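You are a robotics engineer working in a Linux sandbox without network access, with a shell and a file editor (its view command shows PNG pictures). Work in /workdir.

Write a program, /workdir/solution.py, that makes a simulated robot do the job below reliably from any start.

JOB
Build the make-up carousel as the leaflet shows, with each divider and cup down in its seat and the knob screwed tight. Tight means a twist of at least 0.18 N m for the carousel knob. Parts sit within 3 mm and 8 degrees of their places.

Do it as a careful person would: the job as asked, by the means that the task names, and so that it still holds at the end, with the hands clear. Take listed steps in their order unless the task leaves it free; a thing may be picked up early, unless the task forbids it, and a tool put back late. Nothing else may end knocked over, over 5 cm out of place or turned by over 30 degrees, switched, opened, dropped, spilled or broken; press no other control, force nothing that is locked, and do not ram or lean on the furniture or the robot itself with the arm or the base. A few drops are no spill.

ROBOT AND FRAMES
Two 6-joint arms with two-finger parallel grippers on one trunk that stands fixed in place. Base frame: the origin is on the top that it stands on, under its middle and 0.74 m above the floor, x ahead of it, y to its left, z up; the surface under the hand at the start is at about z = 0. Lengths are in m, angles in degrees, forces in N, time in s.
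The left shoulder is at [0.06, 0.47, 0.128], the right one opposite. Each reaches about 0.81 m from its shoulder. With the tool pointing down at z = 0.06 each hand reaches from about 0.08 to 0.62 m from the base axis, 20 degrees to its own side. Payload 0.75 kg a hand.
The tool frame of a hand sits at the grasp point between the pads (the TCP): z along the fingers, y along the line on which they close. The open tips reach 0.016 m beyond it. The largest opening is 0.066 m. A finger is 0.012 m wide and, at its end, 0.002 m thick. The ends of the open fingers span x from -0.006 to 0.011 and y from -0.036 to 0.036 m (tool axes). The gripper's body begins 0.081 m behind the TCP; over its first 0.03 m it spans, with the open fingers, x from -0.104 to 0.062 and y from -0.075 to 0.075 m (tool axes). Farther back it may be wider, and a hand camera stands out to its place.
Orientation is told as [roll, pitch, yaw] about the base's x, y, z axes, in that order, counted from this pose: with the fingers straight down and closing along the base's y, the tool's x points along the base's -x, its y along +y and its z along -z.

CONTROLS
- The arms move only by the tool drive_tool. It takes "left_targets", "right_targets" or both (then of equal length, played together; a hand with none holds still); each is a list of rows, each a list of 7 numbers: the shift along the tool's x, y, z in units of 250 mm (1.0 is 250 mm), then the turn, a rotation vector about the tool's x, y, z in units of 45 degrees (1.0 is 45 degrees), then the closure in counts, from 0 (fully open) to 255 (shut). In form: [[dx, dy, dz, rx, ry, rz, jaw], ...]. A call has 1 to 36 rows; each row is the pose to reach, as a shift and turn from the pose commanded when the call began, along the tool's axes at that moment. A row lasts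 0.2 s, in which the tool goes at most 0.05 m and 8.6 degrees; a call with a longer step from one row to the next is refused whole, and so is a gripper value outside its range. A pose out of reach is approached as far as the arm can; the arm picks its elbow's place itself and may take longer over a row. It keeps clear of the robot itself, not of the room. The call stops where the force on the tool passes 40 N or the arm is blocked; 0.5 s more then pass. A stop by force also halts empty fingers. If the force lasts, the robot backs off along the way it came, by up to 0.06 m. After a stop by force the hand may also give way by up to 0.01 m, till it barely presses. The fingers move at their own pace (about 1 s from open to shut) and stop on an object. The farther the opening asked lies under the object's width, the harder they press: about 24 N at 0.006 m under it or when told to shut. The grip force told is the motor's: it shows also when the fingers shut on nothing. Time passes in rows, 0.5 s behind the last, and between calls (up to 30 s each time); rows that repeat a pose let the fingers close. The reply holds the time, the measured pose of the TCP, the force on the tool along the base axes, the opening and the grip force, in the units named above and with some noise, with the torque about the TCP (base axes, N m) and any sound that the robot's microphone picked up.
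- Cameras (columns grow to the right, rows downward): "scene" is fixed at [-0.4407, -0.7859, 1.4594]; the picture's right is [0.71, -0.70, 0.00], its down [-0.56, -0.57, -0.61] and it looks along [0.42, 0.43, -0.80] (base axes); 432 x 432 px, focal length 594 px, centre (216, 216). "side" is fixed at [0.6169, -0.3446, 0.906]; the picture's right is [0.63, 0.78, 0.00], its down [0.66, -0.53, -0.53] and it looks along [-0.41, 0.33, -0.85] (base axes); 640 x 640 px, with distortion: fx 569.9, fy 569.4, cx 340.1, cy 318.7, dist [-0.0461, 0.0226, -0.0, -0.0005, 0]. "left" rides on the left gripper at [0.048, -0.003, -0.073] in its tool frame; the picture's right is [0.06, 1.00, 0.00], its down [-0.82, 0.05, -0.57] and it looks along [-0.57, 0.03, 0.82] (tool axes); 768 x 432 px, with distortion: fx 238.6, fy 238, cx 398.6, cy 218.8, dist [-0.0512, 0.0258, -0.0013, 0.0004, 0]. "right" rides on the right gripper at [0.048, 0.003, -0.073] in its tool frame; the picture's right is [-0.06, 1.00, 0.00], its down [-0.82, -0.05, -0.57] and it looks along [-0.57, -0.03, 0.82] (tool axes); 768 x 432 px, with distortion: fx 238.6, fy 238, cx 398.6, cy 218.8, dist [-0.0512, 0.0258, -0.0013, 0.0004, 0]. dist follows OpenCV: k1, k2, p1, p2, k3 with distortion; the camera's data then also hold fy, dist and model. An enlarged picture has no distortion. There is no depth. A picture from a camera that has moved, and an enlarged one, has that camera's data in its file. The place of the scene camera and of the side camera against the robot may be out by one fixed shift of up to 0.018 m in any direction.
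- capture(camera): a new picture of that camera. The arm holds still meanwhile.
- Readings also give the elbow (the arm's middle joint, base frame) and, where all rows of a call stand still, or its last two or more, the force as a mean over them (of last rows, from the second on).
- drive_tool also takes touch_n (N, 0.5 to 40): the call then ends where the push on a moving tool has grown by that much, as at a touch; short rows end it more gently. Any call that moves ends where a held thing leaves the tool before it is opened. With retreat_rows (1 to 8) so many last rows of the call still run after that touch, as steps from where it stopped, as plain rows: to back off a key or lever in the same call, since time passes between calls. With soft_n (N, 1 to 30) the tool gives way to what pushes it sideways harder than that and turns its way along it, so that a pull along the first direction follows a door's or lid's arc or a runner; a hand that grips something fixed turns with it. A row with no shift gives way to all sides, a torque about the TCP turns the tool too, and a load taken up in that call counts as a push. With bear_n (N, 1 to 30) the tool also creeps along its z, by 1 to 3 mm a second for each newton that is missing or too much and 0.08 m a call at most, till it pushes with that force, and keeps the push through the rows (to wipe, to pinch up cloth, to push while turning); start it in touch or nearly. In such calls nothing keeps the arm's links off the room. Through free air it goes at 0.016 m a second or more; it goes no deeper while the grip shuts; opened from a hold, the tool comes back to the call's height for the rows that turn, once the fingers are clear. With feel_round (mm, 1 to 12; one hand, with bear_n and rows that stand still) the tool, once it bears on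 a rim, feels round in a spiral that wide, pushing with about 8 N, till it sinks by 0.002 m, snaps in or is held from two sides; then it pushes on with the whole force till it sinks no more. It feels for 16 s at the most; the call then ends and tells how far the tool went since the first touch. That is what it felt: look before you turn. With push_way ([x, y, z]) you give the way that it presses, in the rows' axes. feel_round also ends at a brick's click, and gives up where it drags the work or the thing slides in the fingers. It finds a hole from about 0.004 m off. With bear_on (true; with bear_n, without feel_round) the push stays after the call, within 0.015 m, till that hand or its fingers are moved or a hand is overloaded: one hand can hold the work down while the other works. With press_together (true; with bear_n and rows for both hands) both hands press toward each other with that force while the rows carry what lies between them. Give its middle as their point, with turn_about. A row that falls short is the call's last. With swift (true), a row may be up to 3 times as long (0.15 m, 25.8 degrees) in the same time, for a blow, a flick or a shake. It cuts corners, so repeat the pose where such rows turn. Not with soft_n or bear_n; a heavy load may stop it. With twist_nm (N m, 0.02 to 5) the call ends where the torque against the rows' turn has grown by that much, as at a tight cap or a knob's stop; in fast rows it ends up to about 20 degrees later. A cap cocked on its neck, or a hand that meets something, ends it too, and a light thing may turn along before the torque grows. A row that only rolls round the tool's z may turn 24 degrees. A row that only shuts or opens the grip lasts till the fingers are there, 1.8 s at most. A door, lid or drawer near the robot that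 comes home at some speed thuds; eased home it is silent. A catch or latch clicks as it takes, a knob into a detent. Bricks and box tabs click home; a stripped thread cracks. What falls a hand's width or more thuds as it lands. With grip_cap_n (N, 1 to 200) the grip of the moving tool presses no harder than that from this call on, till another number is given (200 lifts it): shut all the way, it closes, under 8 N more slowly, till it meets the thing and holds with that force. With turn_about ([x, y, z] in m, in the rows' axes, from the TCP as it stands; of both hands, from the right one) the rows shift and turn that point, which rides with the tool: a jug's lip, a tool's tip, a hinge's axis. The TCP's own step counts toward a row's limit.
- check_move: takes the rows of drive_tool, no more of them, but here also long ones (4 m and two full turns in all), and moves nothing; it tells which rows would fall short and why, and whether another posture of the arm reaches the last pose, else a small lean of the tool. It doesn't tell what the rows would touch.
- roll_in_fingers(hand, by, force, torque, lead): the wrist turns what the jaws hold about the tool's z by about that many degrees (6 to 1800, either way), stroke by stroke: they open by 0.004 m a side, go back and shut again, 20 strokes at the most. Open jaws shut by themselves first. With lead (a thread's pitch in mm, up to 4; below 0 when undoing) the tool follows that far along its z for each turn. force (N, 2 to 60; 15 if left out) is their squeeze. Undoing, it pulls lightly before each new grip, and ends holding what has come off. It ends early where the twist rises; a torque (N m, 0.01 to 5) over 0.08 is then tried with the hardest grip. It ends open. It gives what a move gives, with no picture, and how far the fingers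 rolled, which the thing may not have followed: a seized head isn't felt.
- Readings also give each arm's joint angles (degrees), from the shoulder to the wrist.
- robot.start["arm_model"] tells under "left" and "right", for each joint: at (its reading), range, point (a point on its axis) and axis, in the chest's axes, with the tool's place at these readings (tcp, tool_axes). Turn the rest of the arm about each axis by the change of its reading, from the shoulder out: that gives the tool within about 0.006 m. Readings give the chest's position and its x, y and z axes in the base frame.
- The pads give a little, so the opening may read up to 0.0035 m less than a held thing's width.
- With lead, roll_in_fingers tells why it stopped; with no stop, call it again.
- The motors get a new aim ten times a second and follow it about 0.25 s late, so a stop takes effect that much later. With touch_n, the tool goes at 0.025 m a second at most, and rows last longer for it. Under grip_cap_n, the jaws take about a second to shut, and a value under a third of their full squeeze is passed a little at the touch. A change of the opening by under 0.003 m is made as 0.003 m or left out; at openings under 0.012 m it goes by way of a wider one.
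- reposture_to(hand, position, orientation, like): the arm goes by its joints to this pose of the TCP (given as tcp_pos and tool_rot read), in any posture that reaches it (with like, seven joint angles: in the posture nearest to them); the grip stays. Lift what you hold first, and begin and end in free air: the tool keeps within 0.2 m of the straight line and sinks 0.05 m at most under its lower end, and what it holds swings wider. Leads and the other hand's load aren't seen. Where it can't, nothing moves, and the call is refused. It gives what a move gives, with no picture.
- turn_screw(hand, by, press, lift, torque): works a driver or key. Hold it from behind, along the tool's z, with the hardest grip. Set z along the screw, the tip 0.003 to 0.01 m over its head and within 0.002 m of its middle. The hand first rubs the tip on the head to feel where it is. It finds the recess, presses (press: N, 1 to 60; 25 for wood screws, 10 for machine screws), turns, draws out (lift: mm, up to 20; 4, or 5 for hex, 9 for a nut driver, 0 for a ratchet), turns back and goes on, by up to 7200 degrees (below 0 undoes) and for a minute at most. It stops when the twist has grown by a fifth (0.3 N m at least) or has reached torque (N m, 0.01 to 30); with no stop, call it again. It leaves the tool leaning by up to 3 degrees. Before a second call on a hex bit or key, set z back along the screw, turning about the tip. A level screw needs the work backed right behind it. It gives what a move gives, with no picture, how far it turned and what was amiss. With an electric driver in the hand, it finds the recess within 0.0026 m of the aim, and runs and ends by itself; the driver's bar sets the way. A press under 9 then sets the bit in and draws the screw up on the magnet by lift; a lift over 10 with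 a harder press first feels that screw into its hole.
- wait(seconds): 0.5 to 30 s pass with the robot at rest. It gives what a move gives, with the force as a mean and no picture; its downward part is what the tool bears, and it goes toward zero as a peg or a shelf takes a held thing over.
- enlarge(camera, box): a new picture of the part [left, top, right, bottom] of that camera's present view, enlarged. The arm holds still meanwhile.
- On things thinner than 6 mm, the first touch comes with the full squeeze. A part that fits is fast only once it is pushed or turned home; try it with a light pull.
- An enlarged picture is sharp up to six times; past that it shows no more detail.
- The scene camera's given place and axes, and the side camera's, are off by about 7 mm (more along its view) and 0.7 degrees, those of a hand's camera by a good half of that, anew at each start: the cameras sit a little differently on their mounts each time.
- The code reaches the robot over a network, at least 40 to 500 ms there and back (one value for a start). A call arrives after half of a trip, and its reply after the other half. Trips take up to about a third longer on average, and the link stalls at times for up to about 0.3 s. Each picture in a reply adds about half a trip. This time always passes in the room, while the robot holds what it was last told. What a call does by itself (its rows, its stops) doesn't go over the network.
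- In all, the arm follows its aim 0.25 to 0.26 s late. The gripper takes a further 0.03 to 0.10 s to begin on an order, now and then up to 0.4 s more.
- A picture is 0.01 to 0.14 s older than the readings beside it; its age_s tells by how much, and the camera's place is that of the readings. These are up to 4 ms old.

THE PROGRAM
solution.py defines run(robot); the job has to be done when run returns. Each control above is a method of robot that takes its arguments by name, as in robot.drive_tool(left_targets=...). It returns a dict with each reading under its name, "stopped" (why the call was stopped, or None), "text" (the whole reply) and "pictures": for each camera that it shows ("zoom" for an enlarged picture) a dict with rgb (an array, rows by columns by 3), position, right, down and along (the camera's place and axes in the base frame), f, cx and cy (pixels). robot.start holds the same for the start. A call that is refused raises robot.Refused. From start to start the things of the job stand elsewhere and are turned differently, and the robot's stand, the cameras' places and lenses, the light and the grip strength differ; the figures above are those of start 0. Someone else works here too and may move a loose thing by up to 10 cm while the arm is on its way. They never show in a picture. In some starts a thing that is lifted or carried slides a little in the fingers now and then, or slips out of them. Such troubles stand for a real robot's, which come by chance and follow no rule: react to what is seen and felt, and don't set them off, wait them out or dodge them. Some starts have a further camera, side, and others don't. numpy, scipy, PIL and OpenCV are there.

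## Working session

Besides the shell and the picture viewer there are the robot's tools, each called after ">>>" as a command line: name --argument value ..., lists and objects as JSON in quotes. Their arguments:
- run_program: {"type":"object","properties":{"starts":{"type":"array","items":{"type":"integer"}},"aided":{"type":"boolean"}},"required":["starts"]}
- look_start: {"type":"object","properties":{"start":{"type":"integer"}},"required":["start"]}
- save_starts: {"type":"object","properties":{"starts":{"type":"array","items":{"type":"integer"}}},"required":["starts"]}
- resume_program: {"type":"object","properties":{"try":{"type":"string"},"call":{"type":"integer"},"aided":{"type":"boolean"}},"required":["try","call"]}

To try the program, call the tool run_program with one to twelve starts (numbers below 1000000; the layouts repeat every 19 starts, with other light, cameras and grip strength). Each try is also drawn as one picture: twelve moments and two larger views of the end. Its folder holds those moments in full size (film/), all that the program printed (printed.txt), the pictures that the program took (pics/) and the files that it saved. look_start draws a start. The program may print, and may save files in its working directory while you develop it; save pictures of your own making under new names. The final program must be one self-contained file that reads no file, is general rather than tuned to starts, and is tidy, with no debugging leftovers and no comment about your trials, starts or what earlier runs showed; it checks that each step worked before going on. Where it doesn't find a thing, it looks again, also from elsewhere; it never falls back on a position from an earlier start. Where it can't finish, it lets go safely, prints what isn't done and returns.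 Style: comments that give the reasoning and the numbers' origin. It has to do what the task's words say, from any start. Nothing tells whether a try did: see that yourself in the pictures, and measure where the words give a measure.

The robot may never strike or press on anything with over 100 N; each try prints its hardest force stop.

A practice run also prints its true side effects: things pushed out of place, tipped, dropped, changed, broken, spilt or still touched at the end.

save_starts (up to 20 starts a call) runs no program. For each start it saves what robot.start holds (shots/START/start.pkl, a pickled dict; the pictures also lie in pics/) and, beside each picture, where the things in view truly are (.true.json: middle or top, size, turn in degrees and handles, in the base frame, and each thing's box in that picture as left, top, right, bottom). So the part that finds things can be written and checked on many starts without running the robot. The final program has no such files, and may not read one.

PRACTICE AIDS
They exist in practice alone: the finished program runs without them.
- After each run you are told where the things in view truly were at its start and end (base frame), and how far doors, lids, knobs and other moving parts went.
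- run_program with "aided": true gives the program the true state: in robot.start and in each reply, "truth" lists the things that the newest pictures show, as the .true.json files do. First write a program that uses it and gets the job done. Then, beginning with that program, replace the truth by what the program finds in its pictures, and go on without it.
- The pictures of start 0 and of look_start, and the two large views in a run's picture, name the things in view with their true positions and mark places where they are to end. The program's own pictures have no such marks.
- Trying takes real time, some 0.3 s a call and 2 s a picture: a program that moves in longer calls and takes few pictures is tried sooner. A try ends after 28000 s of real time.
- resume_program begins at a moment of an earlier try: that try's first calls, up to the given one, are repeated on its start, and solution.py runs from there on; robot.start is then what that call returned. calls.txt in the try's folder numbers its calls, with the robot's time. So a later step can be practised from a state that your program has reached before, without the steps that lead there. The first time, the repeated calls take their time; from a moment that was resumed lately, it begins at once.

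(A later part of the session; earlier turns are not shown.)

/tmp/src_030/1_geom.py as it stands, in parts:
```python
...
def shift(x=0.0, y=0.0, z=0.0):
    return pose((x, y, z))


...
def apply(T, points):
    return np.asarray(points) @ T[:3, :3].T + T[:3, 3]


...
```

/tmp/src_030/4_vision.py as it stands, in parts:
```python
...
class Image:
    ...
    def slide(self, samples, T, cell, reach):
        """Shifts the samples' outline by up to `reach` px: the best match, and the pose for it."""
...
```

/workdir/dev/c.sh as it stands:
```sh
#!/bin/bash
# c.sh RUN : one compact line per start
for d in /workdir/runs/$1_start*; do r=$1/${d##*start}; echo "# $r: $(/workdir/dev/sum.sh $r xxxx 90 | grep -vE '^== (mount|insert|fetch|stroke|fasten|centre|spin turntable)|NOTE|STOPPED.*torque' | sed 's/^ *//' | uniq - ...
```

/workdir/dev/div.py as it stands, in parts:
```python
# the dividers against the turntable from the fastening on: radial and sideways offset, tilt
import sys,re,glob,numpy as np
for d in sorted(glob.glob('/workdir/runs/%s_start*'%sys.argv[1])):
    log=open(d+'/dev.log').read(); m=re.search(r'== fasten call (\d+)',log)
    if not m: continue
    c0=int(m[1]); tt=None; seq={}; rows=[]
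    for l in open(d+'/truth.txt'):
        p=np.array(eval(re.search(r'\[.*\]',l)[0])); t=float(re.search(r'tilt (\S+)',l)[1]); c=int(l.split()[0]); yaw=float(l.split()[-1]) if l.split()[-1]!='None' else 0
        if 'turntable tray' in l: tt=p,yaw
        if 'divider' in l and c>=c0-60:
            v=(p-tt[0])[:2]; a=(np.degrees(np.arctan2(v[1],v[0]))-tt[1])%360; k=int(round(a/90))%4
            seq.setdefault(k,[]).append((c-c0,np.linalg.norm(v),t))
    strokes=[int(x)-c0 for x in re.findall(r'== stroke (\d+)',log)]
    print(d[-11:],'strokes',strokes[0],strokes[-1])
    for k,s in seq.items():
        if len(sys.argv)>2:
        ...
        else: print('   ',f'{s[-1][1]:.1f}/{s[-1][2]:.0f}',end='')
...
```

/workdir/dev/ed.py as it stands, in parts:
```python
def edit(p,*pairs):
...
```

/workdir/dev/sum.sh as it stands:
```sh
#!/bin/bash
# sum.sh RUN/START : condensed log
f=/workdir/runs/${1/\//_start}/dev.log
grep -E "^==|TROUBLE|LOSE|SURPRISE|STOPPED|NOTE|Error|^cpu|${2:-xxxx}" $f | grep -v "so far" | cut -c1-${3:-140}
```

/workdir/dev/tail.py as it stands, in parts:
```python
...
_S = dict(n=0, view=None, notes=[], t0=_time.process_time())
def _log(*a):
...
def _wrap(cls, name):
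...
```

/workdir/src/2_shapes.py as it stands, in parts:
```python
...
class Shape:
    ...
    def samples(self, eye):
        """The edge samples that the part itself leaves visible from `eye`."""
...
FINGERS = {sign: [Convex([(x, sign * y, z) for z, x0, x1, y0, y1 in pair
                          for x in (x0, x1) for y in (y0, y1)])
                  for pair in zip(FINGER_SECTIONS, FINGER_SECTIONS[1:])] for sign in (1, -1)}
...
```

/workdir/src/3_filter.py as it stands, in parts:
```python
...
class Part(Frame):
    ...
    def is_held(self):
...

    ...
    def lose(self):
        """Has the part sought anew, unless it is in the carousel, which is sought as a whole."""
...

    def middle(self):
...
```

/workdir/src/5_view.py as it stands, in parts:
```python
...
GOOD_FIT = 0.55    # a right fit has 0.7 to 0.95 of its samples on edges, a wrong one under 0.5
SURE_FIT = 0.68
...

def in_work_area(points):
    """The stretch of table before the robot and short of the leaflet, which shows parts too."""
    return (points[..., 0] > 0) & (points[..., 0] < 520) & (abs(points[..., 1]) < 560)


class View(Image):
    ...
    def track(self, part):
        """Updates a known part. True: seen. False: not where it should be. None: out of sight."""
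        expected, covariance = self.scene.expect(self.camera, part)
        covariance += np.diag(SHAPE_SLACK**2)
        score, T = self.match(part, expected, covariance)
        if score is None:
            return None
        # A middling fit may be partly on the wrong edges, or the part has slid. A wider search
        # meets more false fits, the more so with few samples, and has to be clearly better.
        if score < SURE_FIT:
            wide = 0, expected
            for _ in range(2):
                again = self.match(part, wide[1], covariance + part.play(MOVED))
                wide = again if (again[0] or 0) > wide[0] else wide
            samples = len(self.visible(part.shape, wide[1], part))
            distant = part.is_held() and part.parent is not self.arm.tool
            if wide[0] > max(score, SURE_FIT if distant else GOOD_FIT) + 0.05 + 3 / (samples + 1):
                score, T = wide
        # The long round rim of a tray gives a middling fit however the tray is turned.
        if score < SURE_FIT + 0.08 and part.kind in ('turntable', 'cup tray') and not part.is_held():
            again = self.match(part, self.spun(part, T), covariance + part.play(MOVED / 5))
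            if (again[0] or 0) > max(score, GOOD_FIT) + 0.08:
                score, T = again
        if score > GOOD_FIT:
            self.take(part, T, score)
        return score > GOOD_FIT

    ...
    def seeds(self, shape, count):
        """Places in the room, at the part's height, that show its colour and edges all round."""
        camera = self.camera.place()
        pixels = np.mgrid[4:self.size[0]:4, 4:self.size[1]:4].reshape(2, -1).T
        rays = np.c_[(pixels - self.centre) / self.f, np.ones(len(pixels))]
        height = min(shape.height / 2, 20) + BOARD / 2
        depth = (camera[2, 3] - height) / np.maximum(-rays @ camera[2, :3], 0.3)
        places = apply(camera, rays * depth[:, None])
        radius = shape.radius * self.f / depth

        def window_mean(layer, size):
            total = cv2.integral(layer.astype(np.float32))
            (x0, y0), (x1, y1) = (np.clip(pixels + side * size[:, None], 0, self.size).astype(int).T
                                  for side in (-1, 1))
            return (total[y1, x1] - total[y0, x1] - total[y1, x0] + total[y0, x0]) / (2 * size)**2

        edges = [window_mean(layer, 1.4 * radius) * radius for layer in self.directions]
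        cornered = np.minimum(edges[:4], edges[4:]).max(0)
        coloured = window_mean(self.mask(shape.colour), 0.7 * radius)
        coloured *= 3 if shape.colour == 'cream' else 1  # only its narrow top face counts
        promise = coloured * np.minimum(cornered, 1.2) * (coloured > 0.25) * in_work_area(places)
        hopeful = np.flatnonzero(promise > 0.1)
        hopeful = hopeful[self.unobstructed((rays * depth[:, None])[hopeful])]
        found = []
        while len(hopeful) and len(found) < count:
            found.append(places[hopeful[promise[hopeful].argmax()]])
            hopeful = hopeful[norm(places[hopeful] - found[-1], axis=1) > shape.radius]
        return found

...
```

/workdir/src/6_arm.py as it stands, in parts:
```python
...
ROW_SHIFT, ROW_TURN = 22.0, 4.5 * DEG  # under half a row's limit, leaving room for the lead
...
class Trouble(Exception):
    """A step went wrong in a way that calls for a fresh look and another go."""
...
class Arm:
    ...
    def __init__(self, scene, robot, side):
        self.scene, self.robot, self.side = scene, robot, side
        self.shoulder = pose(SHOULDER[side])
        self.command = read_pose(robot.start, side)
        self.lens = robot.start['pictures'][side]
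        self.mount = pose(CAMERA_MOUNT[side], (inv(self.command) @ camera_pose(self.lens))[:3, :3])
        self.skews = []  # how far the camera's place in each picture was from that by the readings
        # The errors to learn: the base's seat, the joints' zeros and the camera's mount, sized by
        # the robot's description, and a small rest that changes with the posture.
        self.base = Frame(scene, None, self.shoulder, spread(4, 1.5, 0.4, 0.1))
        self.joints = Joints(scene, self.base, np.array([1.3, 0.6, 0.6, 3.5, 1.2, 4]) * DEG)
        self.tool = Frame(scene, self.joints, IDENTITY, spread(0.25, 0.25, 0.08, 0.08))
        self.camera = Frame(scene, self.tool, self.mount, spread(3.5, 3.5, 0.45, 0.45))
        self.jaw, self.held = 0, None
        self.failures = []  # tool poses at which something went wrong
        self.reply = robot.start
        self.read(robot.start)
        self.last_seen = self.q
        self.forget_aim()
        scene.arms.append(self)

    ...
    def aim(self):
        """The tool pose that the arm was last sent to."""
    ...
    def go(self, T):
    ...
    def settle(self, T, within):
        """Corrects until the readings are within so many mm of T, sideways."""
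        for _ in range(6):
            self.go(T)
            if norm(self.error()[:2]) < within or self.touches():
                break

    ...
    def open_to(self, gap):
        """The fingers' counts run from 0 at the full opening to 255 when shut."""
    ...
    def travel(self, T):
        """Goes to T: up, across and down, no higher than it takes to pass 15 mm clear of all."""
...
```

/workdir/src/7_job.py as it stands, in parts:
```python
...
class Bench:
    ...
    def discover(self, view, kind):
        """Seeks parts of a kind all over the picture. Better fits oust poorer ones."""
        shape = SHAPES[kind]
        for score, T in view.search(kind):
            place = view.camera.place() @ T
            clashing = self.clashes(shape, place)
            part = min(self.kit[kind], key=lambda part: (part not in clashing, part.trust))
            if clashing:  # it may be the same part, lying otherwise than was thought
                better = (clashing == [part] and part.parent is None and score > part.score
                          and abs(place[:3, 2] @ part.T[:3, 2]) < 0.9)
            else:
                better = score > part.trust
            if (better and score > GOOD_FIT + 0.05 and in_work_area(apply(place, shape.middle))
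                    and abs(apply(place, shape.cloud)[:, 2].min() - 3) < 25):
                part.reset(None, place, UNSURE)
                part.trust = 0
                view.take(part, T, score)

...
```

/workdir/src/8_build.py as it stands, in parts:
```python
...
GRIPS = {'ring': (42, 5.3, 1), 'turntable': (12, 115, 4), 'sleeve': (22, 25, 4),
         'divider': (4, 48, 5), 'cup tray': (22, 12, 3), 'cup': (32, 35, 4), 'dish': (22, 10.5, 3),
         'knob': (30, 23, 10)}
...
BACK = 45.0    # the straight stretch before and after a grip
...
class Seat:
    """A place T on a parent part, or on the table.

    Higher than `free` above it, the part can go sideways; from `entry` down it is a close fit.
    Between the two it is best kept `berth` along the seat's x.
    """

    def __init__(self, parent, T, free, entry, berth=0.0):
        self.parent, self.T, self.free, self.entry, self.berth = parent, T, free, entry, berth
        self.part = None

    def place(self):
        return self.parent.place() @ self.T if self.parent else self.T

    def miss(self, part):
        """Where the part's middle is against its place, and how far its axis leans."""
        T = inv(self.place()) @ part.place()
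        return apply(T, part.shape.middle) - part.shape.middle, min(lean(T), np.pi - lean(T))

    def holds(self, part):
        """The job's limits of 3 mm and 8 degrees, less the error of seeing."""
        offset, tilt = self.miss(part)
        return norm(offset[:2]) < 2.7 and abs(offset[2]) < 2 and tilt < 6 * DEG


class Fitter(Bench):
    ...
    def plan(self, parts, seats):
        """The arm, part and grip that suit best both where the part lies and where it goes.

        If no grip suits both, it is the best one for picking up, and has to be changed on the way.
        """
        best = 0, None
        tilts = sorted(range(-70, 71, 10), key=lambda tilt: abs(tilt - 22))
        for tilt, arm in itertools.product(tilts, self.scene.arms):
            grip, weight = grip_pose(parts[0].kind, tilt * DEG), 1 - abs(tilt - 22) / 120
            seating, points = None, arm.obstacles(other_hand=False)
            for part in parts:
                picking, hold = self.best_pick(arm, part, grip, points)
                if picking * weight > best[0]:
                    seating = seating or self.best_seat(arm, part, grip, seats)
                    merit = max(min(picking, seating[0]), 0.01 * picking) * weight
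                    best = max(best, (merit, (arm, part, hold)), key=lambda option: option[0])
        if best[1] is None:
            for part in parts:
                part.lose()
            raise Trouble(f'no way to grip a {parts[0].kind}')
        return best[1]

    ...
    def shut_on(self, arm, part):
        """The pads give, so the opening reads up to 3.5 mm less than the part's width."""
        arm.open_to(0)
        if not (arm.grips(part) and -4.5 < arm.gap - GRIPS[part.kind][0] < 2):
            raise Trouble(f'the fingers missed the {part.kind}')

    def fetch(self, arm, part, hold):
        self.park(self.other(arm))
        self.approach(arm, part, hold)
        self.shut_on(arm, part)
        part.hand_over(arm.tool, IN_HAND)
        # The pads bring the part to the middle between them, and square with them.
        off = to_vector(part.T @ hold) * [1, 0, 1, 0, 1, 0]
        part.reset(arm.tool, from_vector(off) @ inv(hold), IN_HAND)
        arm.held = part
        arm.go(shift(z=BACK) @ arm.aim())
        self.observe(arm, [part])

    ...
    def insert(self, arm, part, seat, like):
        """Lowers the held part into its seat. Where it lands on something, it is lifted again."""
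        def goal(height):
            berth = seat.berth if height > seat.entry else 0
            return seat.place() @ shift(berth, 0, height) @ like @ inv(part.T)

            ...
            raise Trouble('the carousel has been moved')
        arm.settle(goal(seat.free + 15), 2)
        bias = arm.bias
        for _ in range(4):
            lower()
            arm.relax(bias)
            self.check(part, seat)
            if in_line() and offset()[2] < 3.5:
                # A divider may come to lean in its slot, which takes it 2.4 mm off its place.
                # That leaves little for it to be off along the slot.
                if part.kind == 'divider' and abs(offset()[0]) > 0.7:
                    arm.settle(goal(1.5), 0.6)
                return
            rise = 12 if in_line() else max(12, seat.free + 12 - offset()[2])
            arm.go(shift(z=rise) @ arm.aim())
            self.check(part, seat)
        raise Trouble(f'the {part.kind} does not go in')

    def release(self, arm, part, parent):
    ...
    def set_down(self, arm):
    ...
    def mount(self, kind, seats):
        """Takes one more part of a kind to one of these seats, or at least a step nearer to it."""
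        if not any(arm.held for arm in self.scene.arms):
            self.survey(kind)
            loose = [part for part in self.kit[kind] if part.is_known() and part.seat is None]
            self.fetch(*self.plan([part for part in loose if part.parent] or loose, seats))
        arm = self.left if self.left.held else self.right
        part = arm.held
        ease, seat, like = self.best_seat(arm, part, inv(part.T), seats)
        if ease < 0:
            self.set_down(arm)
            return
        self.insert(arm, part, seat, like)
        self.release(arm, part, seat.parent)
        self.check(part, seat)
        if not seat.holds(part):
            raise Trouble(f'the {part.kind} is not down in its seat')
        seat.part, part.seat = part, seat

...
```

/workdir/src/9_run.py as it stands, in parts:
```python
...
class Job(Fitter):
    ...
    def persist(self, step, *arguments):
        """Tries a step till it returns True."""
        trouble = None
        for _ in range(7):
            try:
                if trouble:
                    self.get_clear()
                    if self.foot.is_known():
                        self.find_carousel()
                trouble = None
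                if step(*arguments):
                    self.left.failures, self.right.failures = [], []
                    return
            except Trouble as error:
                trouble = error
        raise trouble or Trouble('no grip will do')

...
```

```bash
cd /workdir; cat > /tmp/e1.py <<'E'
import sys; sys.path.insert(0,'dev')
from ed import edit
edit('src/5_view.py',
("""def in_work_area(points):
    \"\"\"The stretch of table before the robot and short of the leaflet, which shows parts too.\"\"\"
    return (points[..., 0] > 0) & (points[..., 0] < 520) & (abs(points[..., 1]) < 560)
""",
"""def in_work_area(shape, points):
    \"\"\"The stretch of table before the robot and short of the leaflet, which shows parts too.

    The leaflet's white lower edge, at about x = 505, would pass for a cream part.
    \"\"\"
    far = 488 if shape.colour == 'cream' else 515
    return (points[..., 0] > 0) & (points[..., 0] < far) & (abs(points[..., 1]) < 560)
"""),
("""        promise = coloured * np.minimum(cornered, 1.2) * (coloured > 0.25) * in_work_area(places)
        hopeful = np.flatnonzero(promise > 0.1)
""",
"""        promise = coloured * np.minimum(cornered, 1.2) * (coloured > 0.25)
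        hopeful = np.flatnonzero((promise > 0.1) & in_work_area(shape, places))
"""),
("""            if wide[0] > max(score, SURE_FIT if distant else GOOD_FIT) + 0.05 + 3 / (samples + 1):
""",
"""            if wide[0] > max(score, GOOD_FIT + 0.05 * distant) + 0.05 + 3 / (samples + 1):
"""))
edit('src/7_job.py',
("""            if (better and score > GOOD_FIT + 0.05 and in_work_area(apply(place, shape.middle))
                    and abs(""",
"""            if (better and score > GOOD_FIT + 0.05
                    and in_work_area(shape, apply(place, shape.middle))
                    and abs("""))
edit('src/6_arm.py',
("""        for _ in range(6):
            self.go(T)""","""        for _ in range(6 if within >= 1 else 12):
            self.go(T)"""),
("""        self.failures = []  # tool poses at which something went wrong
""","""        self.failures = []  # tool poses at which something went wrong
        self.refusals = 0   # how often the held part has refused to go in
"""))
edit('src/8_build.py',
("""    Between the two it is best kept `berth` along the seat's x.
""","""    Between the two it is best kept `berth` along the seat's x, and so it is as it lands, when
    the arm gives way by about a millimetre.
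"""),
("""            berth = seat.berth if height > seat.entry else 0
""","""            berth = 0 if 0 <= height <= seat.entry else seat.berth
"""),
("""        raise Trouble(f'the {part.kind} does not go in')
""","""        arm.refusals += 1
        raise Trouble(f'the {part.kind} does not go in')
"""),
("""        arm.held = part
        arm.go(shift(z=BACK)""","""        arm.held, arm.refusals = part, 0
        arm.go(shift(z=BACK)"""),
("""            raise Trouble(f'the fingers missed the {part.kind}')""",
"""            part.lose()
            raise Trouble(f'the fingers missed the {part.kind}')"""),
("""        if ease < 0:
            self.set_down(arm)""",
"""        # After two refusals the part may well lie otherwise in the fingers than it seems to. It is
        # put down for a new grip, except for a divider, which would fall over.
        if ease < 0 or (arm.refusals > 1 and kind != 'divider'):
            self.set_down(arm)"""),
("which takes it 2.4 mm off its place","which takes it 2.5 mm off its place"))
edit('src/9_run.py',("for _ in range(7):\n            try","for _ in range(10):\n            try"))
E
python3 /tmp/e1.py; ./build.sh; awk 'length>100 {print FILENAME": "FNR": "$0}' src/*.py; cat dev/mk.py; grep "== .*call" runs/040_start67/dev.log | tr '\n' ';'
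```

```text
src/2_shapes.py: 281:     return [(piece, np.array([0, sign * gap / 2, 0])) for sign in (1, -1) for piece in FINGERS[sign]]
src/5_view.py: 199:         if score < SURE_FIT + 0.08 and part.kind in ('turntable', 'cup tray') and not part.is_held():
src/5_view.py: 254:                 here.append((*self.slide(shape.samples(inv(T)[:3, 3]), T, cell, 0.8 * radius), cell))
src/6_arm.py: 120:             count = int(max(far / ROW_SHIFT, wide / ROW_TURN, abs(q - self.wanted).max() / ROW_TURN))
# mk.py OUT.py BODY.py RUN/START:CALL ... : an extra dev file with embedded snapshots
import sys,base64
s=open(sys.argv[2]).read()+'\n_SNAPS = [\n'
for a in sys.argv[3:]:
    r,c=a.split(':'); s+=repr(base64.b64encode(open(f'/workdir/runs/{r.replace("/","_start")}/s/m{c}.pkl','rb').read()).decode())+',\n'
open(sys.argv[1],'w').write(s+']\n')
== set down call 93;== mount ring call 116;== mount turntable call 183;== mount sleeve call 249;== mount divider call 325;== spin turntable -90 call 397;== mount divider call 423;== spin turntable -90 call 495;== mount divider call 523;== spin turntable -90 call 597;== mount divider call 623;== mount cup tray call 693;== mount sleeve call 768;== mount cup call 835;== mount cup call 899;== mount cup call 989;== mount cup call 1047;== mount dish call 1116;== mount knob call 1184;== fasten call 1240;== built call 1379;
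```

```bash
cd /workdir; cat > /tmp/e2.py <<'E'
import sys; sys.path.insert(0,'dev')
from ed import edit
edit('src/2_shapes.py',("""    return [(piece, np.array([0, sign * gap / 2, 0])) for sign in (1, -1) for piece in FINGERS[sign]]
""","""    return [(piece, np.array([0, sign * gap / 2, 0]))
            for sign in (1, -1) for piece in FINGERS[sign]]
"""))
edit('src/5_view.py',("""        if score < SURE_FIT + 0.08 and part.kind in ('turntable', 'cup tray') and not part.is_held():
""","""        if (score < SURE_FIT + 0.08 and part.kind in ('turntable', 'cup tray')
                and not part.is_held()):
"""),
("""                here.append((*self.slide(shape.samples(inv(T)[:3, 3]), T, cell, 0.8 * radius), cell))
""","""                samples = shape.samples(inv(T)[:3, 3])
                here.append((*self.slide(samples, T, cell, 0.8 * radius), cell))
"""))
edit('src/6_arm.py',("""            count = int(max(far / ROW_SHIFT, wide / ROW_TURN, abs(q - self.wanted).max() / ROW_TURN))
""","""            count = int(max(far / ROW_SHIFT, max(wide, *abs(q - self.wanted)) / ROW_TURN))
"""))
E
python3 /tmp/e2.py; cat > dev/inject.py <<'E'
# starts from 1000 on: lets some parts fall on their way, to try the recovery
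_START = int(_os.getcwd().split('start')[-1]) if 'start' in _os.getcwd() else 0
_DROP = {0: ['cup', 'knob'], 1: ['sleeve', 'cup', 'dish'], 2: ['ring', 'cup', 'knob'], 3: ['cup tray', 'cup', 'dish']}[_START % 4] if _START >= 1000 else []
@_wrap(Fitter, 'insert')
def _(o, self, arm, part, seat, like):
    if part.kind in _DROP:
        _DROP.remove(part.kind)
        T = arm.aim(); way = (seat.place()[:3, 3] - T[:3, 3]) * [0.25, 0.25, 0]
        arm.travel(shift(*way) @ shift(z=45) @ T)
        _log('== INJECT drop', part.kind, 'call', _S['calls'], part.middle().round())
        arm.open_to(GRIPS[part.kind][0] + 5); arm.open_to(0)
    return o(self, arm, part, seat, like)
E
./build.sh dev/inject.py
```

```text
(no output)
```

>>> run_program --starts '[62,66,1000,1001,1002,1003,70,71]' --aided true

```text
start 62: the program ran to its end; ended at 2238 s after 1393 calls; force stops 0; side effects: none; picture: runs/041_start62/film.png
truly, at the start (base frame, m): carousel foot middle [0.322, 0.08, 0.026], turned -90.0 degrees; glide ring middle [0.217, 0.195, 0.011], turned 85.0 degrees; turntable tray middle [0.392, 0.309, 0.079], turned -92.0 degrees; carousel divider middle [0.242, 0.426, 0.035], turned -2.0 degrees; carousel divider middle [0.24, 0.376, 0.035], turned -2.0 degrees; carousel divider middle [0.238, 0.326, 0.035], turned -2.0 degrees; carousel divider middle [0.236, 0.276, 0.035], turned -2.0 degrees; carousel sleeve middle [0.29, 0.001, 0.017], turned 81.0 degrees; cup tray middle [0.408, -0.207, 0.016], turned -90.0 degrees; brush cup middle [0.319, -0.08, 0.029], turned -19.0 degrees; brush cup middle [0.235, -0.133, 0.029], turned -79.0 degrees; brush cup middle [0.23, -0.189, 0.029], turned -90.0 degrees; brush cup middle [0.082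, -0.29, 0.023], turned -127.0 degrees; carousel sleeve middle [0.289, -0.157, 0.023], turned -76.0 degrees; ring dish middle [0.423, -0.051, 0.014], turned -48.0 degrees; carousel knob middle [0.454, 0.082, 0.016], turned 98.0 degrees
truly, at the end (base frame, m): carousel foot middle [0.322, 0.08, 0.026], turned -90.0 degrees; glide ring middle [0.322, 0.08, 0.021], turned 100.0 degrees; turntable tray middle [0.322, 0.08, 0.098], turned -93.0 degrees; carousel divider middle [0.275, 0.082, 0.057], turned -2.0 degrees; carousel divider middle [0.371, 0.078, 0.057], turned 178.0 degrees; carousel divider middle [0.32, 0.032, 0.057], turned 87.0 degrees; carousel divider middle [0.325, 0.129, 0.057], turned -92.0 degrees; carousel sleeve middle [0.323, 0.08, 0.072], turned -93.0 degrees; cup tray middle [0.322, 0.08, 0.099], turned -94.0 degrees; brush cup middle [0.285, 0.047, 0.115], turned -8.0 degrees; brush cup middle [0.355, 0.043, 0.115], turned -52.0 degrees; brush cup middle [0.289, 0.117, 0.115], turned -93.0 degrees; brush cup middle [0.359, 0.113, 0.115], turned 110.0 degrees; carousel sleeve middle [0.322, 0.08, 0.126], turned -93.0 degrees; ring dish middle [0.322, 0.08, 0.151], turned -93.0 degrees; carousel knob middle [0.322, 0.08, 0.18], turned 145.0 degrees
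Stopped because the right arm: out of reach. Not in place: nothing. The knob is not tight.

start 66: the program ran to its end; ended at 2905 s after 1571 calls; force stops 0; side effects: none; picture: runs/041_start66/film.png
truly, at the start (base frame, m): carousel foot middle [0.322, 0.03, 0.026], turned -90.0 degrees; glide ring middle [0.255, 0.142, 0.011], turned -98.0 degrees; turntable tray middle [0.377, 0.267, 0.079], turned -87.0 degrees; carousel divider middle [0.217, 0.369, 0.035], turned 3.0 degrees; carousel divider middle [0.219, 0.319, 0.035], turned 3.0 degrees; carousel divider middle [0.222, 0.269, 0.035], turned 3.0 degrees; carousel divider middle [0.225, 0.219, 0.035], turned 3.0 degrees; carousel sleeve middle [0.156, -0.186, 0.011], turned 85.0 degrees; cup tray middle [0.408, -0.257, 0.016], turned -90.0 degrees; brush cup middle [0.195, -0.074, 0.029], turned -46.0 degrees; brush cup middle [0.236, -0.176, 0.029], turned -128.0 degrees; brush cup middle [0.302, -0.253, 0.029], turned -95.0 degrees; brush cup middle [0.183, -0.347, 0.026], turned 49.0 degrees; carousel sleeve middle [0.326, -0.157, 0.023], turned -6.0 degrees; ring dish middle [0.445, 0.01, 0.008], turned 77.0 degrees; carousel knob middle [0.483, -0.087, 0.022], turned -2.0 degrees
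truly, at the end (base frame, m): carousel foot middle [0.274, 0.047, 0.026], turned -91.0 degrees; glide ring middle [0.274, 0.047, 0.021], turned -83.0 degrees; turntable tray middle [0.274, 0.047, 0.098], turned -83.0 degrees; carousel divider middle [0.224, 0.042, 0.057], turned 6.0 degrees; carousel divider middle [0.268, 0.096, 0.057], turned -84.0 degrees; carousel divider middle [0.279, -0.001, 0.057], turned 97.0 degrees; carousel divider middle [0.323, 0.053, 0.057], turned -173.0 degrees; carousel sleeve middle [0.274, 0.047, 0.126], turned 6.0 degrees; cup tray middle [0.274, 0.047, 0.099], turned -83.0 degrees; brush cup middle [0.313, 0.017, 0.115], turned -32.0 degrees; brush cup middle [0.243, 0.008, 0.115], turned -123.0 degrees; brush cup middle [0.305, 0.086, 0.115], turned -73.0 degrees; brush cup middle [0.234, 0.077, 0.115], turned -36.0 degrees; carousel sleeve middle [0.273, 0.047, 0.072], turned 96.0 degrees; ring dish middle [0.274, 0.047, 0.151], turned 6.0 degrees; carousel knob middle [0.274, 0.047, 0.174], turned -87.0 degrees

start 1000: the program ran to its end; ended at 2063 s after 1334 calls; force stops 0; side effects: none; picture: runs/041_start1000/film.png
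truly, at the start (base frame, m): carousel foot middle [0.335, 0.076, 0.026], turned -74.0 degrees; glide ring middle [0.199, 0.18, 0.01], turned 95.0 degrees; turntable tray middle [0.397, 0.32, 0.079], turned -88.0 degrees; carousel divider middle [0.239, 0.425, 0.035], turned 2.0 degrees; carousel divider middle [0.24, 0.375, 0.035], turned 2.0 degrees; carousel divider middle [0.242, 0.325, 0.035], turned 2.0 degrees; carousel divider middle [0.243, 0.275, 0.035], turned 2.0 degrees; carousel sleeve middle [0.317, -0.087, 0.023], turned -111.0 degrees; cup tray middle [0.408, -0.207, 0.016], turned -90.0 degrees; brush cup middle [0.2, -0.007, 0.026], turned -178.0 degrees; brush cup middle [0.23, -0.132, 0.029], turned -179.0 degrees; brush cup middle [0.252, -0.186, 0.029], turned 28.0 degrees; brush cup middle [0.1, -0.295, 0.023], turned 44.0 degrees; carousel sleeve middle [0.302, -0.125, 0.023], turned -90.0 degrees; ring dish middle [0.458, -0.077, 0.014], turned -126.0 degrees; carousel knob middle [0.459, 0.046, 0.016], turned -56.0 degrees
truly, at the end (base frame, m): carousel foot middle [0.335, 0.076, 0.026], turned -74.0 degrees; glide ring middle [0.335, 0.076, 0.021], turned 101.0 degrees; turntable tray middle [0.335, 0.076, 0.098], turned -91.0 degrees; carousel divider middle [0.335, 0.125, 0.057], turned 89.0 degrees; carousel divider middle [0.334, 0.027, 0.057], turned 90.0 degrees; carousel divider middle [0.286, 0.077, 0.057], turned 0.0 degrees; carousel divider middle [0.384, 0.076, 0.057], turned 180.0 degrees; carousel sleeve middle [0.335, 0.076, 0.072], turned -1.0 degrees; cup tray middle [0.335, 0.076, 0.099], turned -91.0 degrees; brush cup middle [0.299, 0.112, 0.115], turned -144.0 degrees; brush cup middle [0.369, 0.04, 0.115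], turned -153.0 degrees; brush cup middle [0.299, 0.04, 0.115], turned 36.0 degrees; brush cup middle [0.37, 0.111, 0.115], turned 162.0 degrees; carousel sleeve middle [0.335, 0.076, 0.126], turned -91.0 degrees; ring dish middle [0.335, 0.076, 0.151], turned -1.0 degrees; carousel knob middle [0.498, 0.031, 0.014], turned -61.0 degrees
Stopped because no way to grip a knob. Not in place: knob. The knob is not tight.

start 1001: the program ran to its end; ended at 6352 s after 2627 calls; force stops 0; side effects: none; picture: runs/041_start1001/film.png
truly, at the start (base frame, m): carousel foot middle [0.376, -0.027, 0.026], turned 0.0 degrees; glide ring middle [0.194, 0.094, 0.011], turned -13.0 degrees; turntable tray middle [0.397, 0.215, 0.079], turned -90.0 degrees; carousel divider middle [0.242, 0.325, 0.035], turned 0.0 degrees; carousel divider middle [0.242, 0.275, 0.035], turned 0.0 degrees; carousel divider middle [0.242, 0.225, 0.035], turned 0.0 degrees; carousel divider middle [0.242, 0.175, 0.035], turned 0.0 degrees; carousel sleeve middle [0.276, -0.149, 0.023], turned 54.0 degrees; cup tray middle [0.408, -0.307, 0.016], turned -90.0 degrees; brush cup middle [0.185, -0.108, 0.026], turned 177.0 degrees; brush cup middle [0.23, -0.221, 0.029], turned -90.0 degrees; brush cup middle [0.262, -0.298, 0.029], turned 86.0 degrees; brush cup middle [0.146, -0.303, 0.023], turned -45.0 degrees; carousel sleeve middle [0.294, -0.201, 0.023], turned -171.0 degrees; ring dish middle [0.438, -0.14, 0.014], turned -1.0 degrees; carousel knob middle [0.362, -0.135, 0.022], turned 147.0 degrees
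truly, at the end (base frame, m): carousel foot middle [0.376, -0.027, 0.026], turned 0.0 degrees; glide ring middle [0.376, -0.027, 0.021], turned -52.0 degrees; turntable tray middle [0.376, -0.027, 0.098], turned -86.0 degrees; carousel divider middle [0.327, -0.03, 0.057], turned 4.0 degrees; carousel divider middle [0.379, -0.076, 0.057], turned 94.0 degrees; carousel divider middle [0.425, -0.024, 0.057], turned -176.0 degrees; carousel divider middle [0.373, 0.022, 0.057], turned -86.0 degrees; carousel sleeve middle [0.376, -0.027, 0.126], turned 4.0 degrees; cup tray middle [0.376, -0.027, 0.099], turned 4.0 degrees; brush cup middle [0.414, -0.06, 0.115], turned 153.0 degrees; brush cup middle [0.344, -0.065, 0.115], turned -100.0 degrees; brush cup middle [0.409, 0.01, 0.115], turned 92.0 degrees; brush cup middle [0.339, 0.005, 0.115], turned 3.0 degrees; carousel sleeve middle [0.376, -0.027, 0.072], turned 5.0 degrees; ring dish middle [0.456, -0.105, 0.008], turned 76.0 degrees; carousel knob middle [0.362, -0.135, 0.022], turned 147.0 degrees
Stopped because no dish is to be found. Not in place: dish, knob. The knob is not tight.

start 1002: the program ran to its end; ended at 4991 s after 1485 calls; force stops 0; side effects: none; picture: runs/041_start1002/film.png
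truly, at the start (base frame, m): carousel foot middle [0.307, -0.032, 0.026], turned -89.0 degrees; glide ring middle [0.364, 0.295, 0.011], turned -37.0 degrees; turntable tray middle [0.383, 0.16, 0.079], turned 177.0 degrees; carousel divider middle [0.242, 0.325, 0.035], turned 0.0 degrees; carousel divider middle [0.242, 0.275, 0.035], turned 0.0 degrees; carousel divider middle [0.242, 0.225, 0.035], turned 0.0 degrees; carousel divider middle [0.242, 0.175, 0.035], turned 0.0 degrees; carousel sleeve middle [0.302, -0.155, 0.023], turned -90.0 degrees; cup tray middle [0.408, -0.307, 0.016], turned -90.0 degrees; brush cup middle [0.23, -0.153, 0.029], turned -90.0 degrees; brush cup middle [0.23, -0.221, 0.029], turned -90.0 degrees; brush cup middle [0.219, -0.276, 0.029], turned 103.0 degrees; brush cup middle [0.149, -0.347, 0.023], turned -114.0 degrees; carousel sleeve middle [0.27, -0.273, 0.023], turned -32.0 degrees; ring dish middle [0.452, 0.01, 0.008], turned 10.0 degrees; carousel knob middle [0.476, -0.079, 0.016], turned 134.0 degrees
truly, at the end (base frame, m): carousel foot middle [0.307, -0.032, 0.026], turned -89.0 degrees; glide ring middle [0.35, 0.211, 0.014], turned -30.0 degrees; turntable tray middle [0.383, 0.16, 0.079], turned 177.0 degrees; carousel divider middle [0.242, 0.325, 0.035], turned 0.0 degrees; carousel divider middle [0.242, 0.275, 0.035], turned 0.0 degrees; carousel divider middle [0.242, 0.225, 0.035], turned 0.0 degrees; carousel divider middle [0.242, 0.175, 0.035], turned 0.0 degrees; carousel sleeve middle [0.302, -0.155, 0.023], turned -90.0 degrees; cup tray middle [0.408, -0.307, 0.016], turned -90.0 degrees; brush cup middle [0.23, -0.153, 0.029], turned -90.0 degrees; brush cup middle [0.23, -0.221, 0.029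], turned -90.0 degrees; brush cup middle [0.219, -0.276, 0.029], turned 103.0 degrees; brush cup middle [0.149, -0.347, 0.023], turned -114.0 degrees; carousel sleeve middle [0.27, -0.273, 0.023], turned -32.0 degrees; ring dish middle [0.452, 0.01, 0.008], turned 10.0 degrees; carousel knob middle [0.476, -0.079, 0.016], turned 134.0 degrees
Stopped because no ring is to be found. Not in place: ring, turntable, sleeve, divider, divider, divider, divider, cup tray, sleeve, cup, cup, cup, cup, dish, knob. The knob is not tight.

start 1003: the program ran to its end; ended at 2363 s after 1484 calls; force stops 0; side effects: none; picture: runs/041_start1003/film.png
truly, at the start (base frame, m): carousel foot middle [0.32, 0.068, 0.026], turned -90.0 degrees; glide ring middle [0.224, 0.187, 0.011], turned 0.0 degrees; turntable tray middle [0.406, 0.28, 0.079], turned -85.0 degrees; carousel divider middle [0.237, 0.421, 0.035], turned 1.0 degrees; carousel divider middle [0.238, 0.371, 0.035], turned 1.0 degrees; carousel divider middle [0.238, 0.321, 0.035], turned 1.0 degrees; carousel divider middle [0.239, 0.271, 0.035], turned 1.0 degrees; carousel sleeve middle [0.275, -0.043, 0.023], turned 66.0 degrees; cup tray middle [0.408, -0.207, 0.016], turned -90.0 degrees; brush cup middle [0.194, -0.063, 0.029], turned 93.0 degrees; brush cup middle [0.23, -0.121, 0.029], turned -90.0 degrees; brush cup middle [0.253, -0.184, 0.029], turned -111.0 degrees; brush cup middle [0.2, -0.188, 0.029], turned -66.0 degrees; carousel sleeve middle [0.305, -0.104, 0.023], turned -154.0 degrees; ring dish middle [0.448, -0.021, 0.014], turned 71.0 degrees; carousel knob middle [0.422, 0.124, 0.016], turned -12.0 degrees
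truly, at the end (base frame, m): carousel foot middle [0.321, 0.069, 0.026], turned -90.0 degrees; turntable tray middle [0.321, 0.069, 0.098], turned -93.0 degrees; carousel divider middle [0.273, 0.072, 0.057], turned -3.0 degrees; carousel divider middle [0.37, 0.066, 0.057], turned 177.0 degrees; carousel divider middle [0.318, 0.02, 0.057], turned 87.0 degrees; carousel divider middle [0.323, 0.118, 0.057], turned -93.0 degrees; carousel sleeve middle [0.321, 0.069, 0.126], turned 86.0 degrees; cup tray middle [0.321, 0.069, 0.099], turned -95.0 degrees; brush cup middle [0.359, 0.101, 0.115], turned 116.0 degrees; brush cup middle [0.353, 0.031, 0.115], turned -78.0 degrees; brush cup middle [0.289, 0.106, 0.115], turned -71.0 degrees; brush cup middle [0.283, 0.036, 0.115], turned -72.0 degrees; carousel sleeve middle [0.321, 0.069, 0.072], turned -94.0 degrees; ring dish middle [0.321, 0.069, 0.151], turned -94.0 degrees; carousel knob middle [0.321, 0.069, 0.174], turned 61.0 degrees; turntable board middle [0.338, 0.314, 0.009], turned -90.0 degrees

start 70: the program ran to its end; ended at 2486 s after 1468 calls; force stops 0; side effects: none; picture: runs/041_start70/film.png
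truly, at the start (base frame, m): carousel foot middle [0.376, -0.027, 0.026], turned 0.0 degrees; glide ring middle [0.194, 0.094, 0.011], turned -13.0 degrees; turntable tray middle [0.397, 0.215, 0.079], turned -90.0 degrees; carousel divider middle [0.242, 0.325, 0.035], turned 0.0 degrees; carousel divider middle [0.242, 0.275, 0.035], turned 0.0 degrees; carousel divider middle [0.242, 0.225, 0.035], turned 0.0 degrees; carousel divider middle [0.242, 0.175, 0.035], turned 0.0 degrees; carousel sleeve middle [0.276, -0.149, 0.023], turned 54.0 degrees; cup tray middle [0.408, -0.307, 0.016], turned -90.0 degrees; brush cup middle [0.185, -0.108, 0.026], turned 177.0 degrees; brush cup middle [0.23, -0.221, 0.029], turned -90.0 degrees; brush cup middle [0.262, -0.298, 0.029], turned 86.0 degrees; brush cup middle [0.146, -0.303, 0.023], turned -45.0 degrees; carousel sleeve middle [0.294, -0.201, 0.023], turned -171.0 degrees; ring dish middle [0.438, -0.14, 0.014], turned -1.0 degrees; carousel knob middle [0.362, -0.135, 0.022], turned 147.0 degrees
truly, at the end (base frame, m): carousel foot middle [0.379, -0.031, 0.026], turned -3.0 degrees; glide ring middle [0.38, -0.031, 0.021], turned -36.0 degrees; turntable tray middle [0.38, -0.031, 0.098], turned -95.0 degrees; carousel divider middle [0.331, -0.027, 0.057], turned -5.0 degrees; carousel divider middle [0.373, -0.08, 0.057], turned 85.0 degrees; carousel divider middle [0.429, -0.035, 0.057], turned 176.0 degrees; carousel divider middle [0.381, 0.017, 0.057], turned -95.0 degrees; carousel sleeve middle [0.379, -0.031, 0.072], turned 175.0 degrees; cup tray middle [0.379, -0.031, 0.099], turned -5.0 degrees; brush cup middle [0.411, -0.069, 0.115], turned 142.0 degrees; brush cup middle [0.34,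 -0.063, 0.115], turned -96.0 degrees; brush cup middle [0.417, 0.002, 0.115], turned 109.0 degrees; brush cup middle [0.347, 0.008, 0.115], turned -6.0 degrees; carousel sleeve middle [0.379, -0.031, 0.126], turned -95.0 degrees; ring dish middle [0.379, -0.031, 0.151], turned -6.0 degrees; carousel knob middle [0.38, -0.031, 0.174], turned 51.0 degrees

start 71: the program ran to its end; ended at 2378 s after 1458 calls; force stops 0; side effects: none; picture: runs/041_start71/film.png
truly, at the start (base frame, m): carousel foot middle [0.307, -0.032, 0.026], turned -89.0 degrees; glide ring middle [0.364, 0.295, 0.011], turned -37.0 degrees; turntable tray middle [0.383, 0.16, 0.079], turned 177.0 degrees; carousel divider middle [0.242, 0.325, 0.035], turned 0.0 degrees; carousel divider middle [0.242, 0.275, 0.035], turned 0.0 degrees; carousel divider middle [0.242, 0.225, 0.035], turned 0.0 degrees; carousel divider middle [0.242, 0.175, 0.035], turned 0.0 degrees; carousel sleeve middle [0.302, -0.155, 0.023], turned -90.0 degrees; cup tray middle [0.408, -0.307, 0.016], turned -90.0 degrees; brush cup middle [0.23, -0.153, 0.029], turned -90.0 degrees; brush cup middle [0.23, -0.221, 0.029], turned -90.0 degrees; brush cup middle [0.219, -0.276, 0.029], turned 103.0 degrees; brush cup middle [0.149, -0.347, 0.023], turned -114.0 degrees; carousel sleeve middle [0.27, -0.273, 0.023], turned -32.0 degrees; ring dish middle [0.452, 0.01, 0.008], turned 10.0 degrees; carousel knob middle [0.476, -0.079, 0.016], turned 134.0 degrees
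truly, at the end (base frame, m): carousel foot middle [0.306, -0.033, 0.026], turned -89.0 degrees; glide ring middle [0.306, -0.033, 0.021], turned -48.0 degrees; turntable tray middle [0.305, -0.033, 0.098], turned -178.0 degrees; carousel divider middle [0.355, -0.031, 0.057], turned -178.0 degrees; carousel divider middle [0.256, -0.035, 0.057], turned 2.0 degrees; carousel divider middle [0.302, 0.016, 0.057], turned -88.0 degrees; carousel divider middle [0.307, -0.082, 0.057], turned 92.0 degrees; carousel sleeve middle [0.306, -0.033, 0.072], turned 3.0 degrees; cup tray middle [0.306, -0.033, 0.099], turned 93.0 degrees; brush cup middle [0.272, -0.069, 0.115], turned -73.0 degrees; brush cup middle [0.342, -0.066, 0.115], turned -76.0 degrees; brush cup middle [0.339, 0.004, 0.115], turned 107.0 degrees; brush cup middle [0.269, 0.0, 0.115], turned 168.0 degrees; carousel sleeve middle [0.306, -0.033, 0.126], turned -88.0 degrees; ring dish middle [0.306, -0.033, 0.151], turned 2.0 degrees; carousel knob middle [0.305, -0.033, 0.174], turned -140.0 degrees
```

```bash
cd /workdir; dev/c.sh 041; python3 dev/div.py 041 | paste - - ; grep "== .*call" runs/041_start62/dev.log | tail -14 | tr '\n' ';'
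```

```text
# 041/1000: == INJECT drop cup call 831 [ 260. -129. 119.];!! TROUBLE the cup has slipped out;LOSE cup [294. 40. 144.];== INJECT drop knob call 1240 [423. 56. 112.];!! TROUBLE the knob has slipped out;LOSE knob [329. 74. 210.];LOSE knob [492. 32. 13.];!! TROUBLE no way to grip a knob;LOSE knob [492. 32. 13.];!! TROUBLE no way to grip a knob;LOSE knob [491. 32. 13.];!! TROUBLE no way to grip a knob;LOSE knob [491. 32. 13.];!! TROUBLE no way to grip a knob;LOSE knob [491. 32. 13.];!! TROUBLE no way to grip a knob;LOSE knob [492. 32. 13.];!! TROUBLE no way to grip a knob;LOSE knob [491. 32. 13.];!! TROUBLE no way to grip a knob;LOSE knob [491. 32. 13.];!! TROUBLE no way to grip a knob;LOSE knob [491. 32. 13.];!! TROUBLE no way to grip a knob;cpu 249;
# 041/1001: SURPRISE divider;== INJECT drop sleeve call 238 [ 311. -121. 114.];!! TROUBLE the sleeve has slipped out;LOSE sleeve [386. -32. 208.];SURPRISE sleeve;== INJECT drop cup call 899 [ 284. -168. 117.];!! TROUBLE the cup has slipped out;LOSE cup [419. 7. 144.];3 SURPRISE cup tray;== INJECT drop dish call 1190 [ 433. -114. 109.];!! TROUBLE the dish has slipped out;LOSE dish [385. -32. 198.];9 !! TROUBLE no dish is to be found;cpu 531;
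# 041/1002: == INJECT drop ring call 92 [344. 213. 105.];!! TROUBLE the ring has slipped out;LOSE ring [299. -31. 77.];SURPRISE divider;9 !! TROUBLE no ring is to be found;cpu 614;
# 041/1003: == INJECT drop cup tray call 673 [ 386. -138. 110.];!! TROUBLE the cup tray has slipped out;LOSE cup tray [317. 67. 198.];SURPRISE knob;== INJECT drop cup call 866 [214. -22. 119.];!! TROUBLE the cup has slipped out;LOSE cup [281. 105. 148.];== set down call 1136;== INJECT drop dish call 1183 [174. -59. 106.];!! TROUBLE the dish has slipped out;LOSE dish [315. 68. 202.];== built call 1481;cpu 218;
# 041/62: LOSE sleeve [ 485. -140. 31.];== set down call 115;STOPPED 220 stopped in row 6 (left hand): the held thing left the tool; the commanded p;!! TROUBLE the turntable has slipped out;LOSE turntable [387. 283. 145.];11 !! TROUBLE the right arm: out of reach;cpu 255;
# 041/66: SURPRISE cup;SURPRISE divider;== set down call 97;!! TROUBLE the carousel has been moved;SURPRISE foot;2 SURPRISE sleeve;!! TROUBLE the sleeve does not go in;== built call 1568;cpu 241;
# 041/70: 2 SURPRISE divider;SURPRISE cup tray;SURPRISE knob;== built call 1465;cpu 209;
# 041/71: SURPRISE ring;SURPRISE turntable;SURPRISE cup tray;== built call 1455;cpu 219;
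1_start1003 strokes 48 135	    49.1/0    48.1/0    48.1/0    49.0/0
== mount divider call 484;== spin turntable -90 call 556;== mount divider call 584;== spin turntable -90 call 656;== mount divider call 682;== mount cup tray call 754;== mount sleeve call 832;== mount cup call 919;== mount cup call 1002;== mount cup call 1089;== mount cup call 1159;== mount dish call 1243;== mount knob call 1309;== fasten call 1367;Traceback (most recent call last):
  File "/workdir/dev/div.py", line 14, in <module>
    print(d[-11:],'strokes',strokes[0],strokes[-1])
                            ~~~~~~~^^^
IndexError: list index out of range
```

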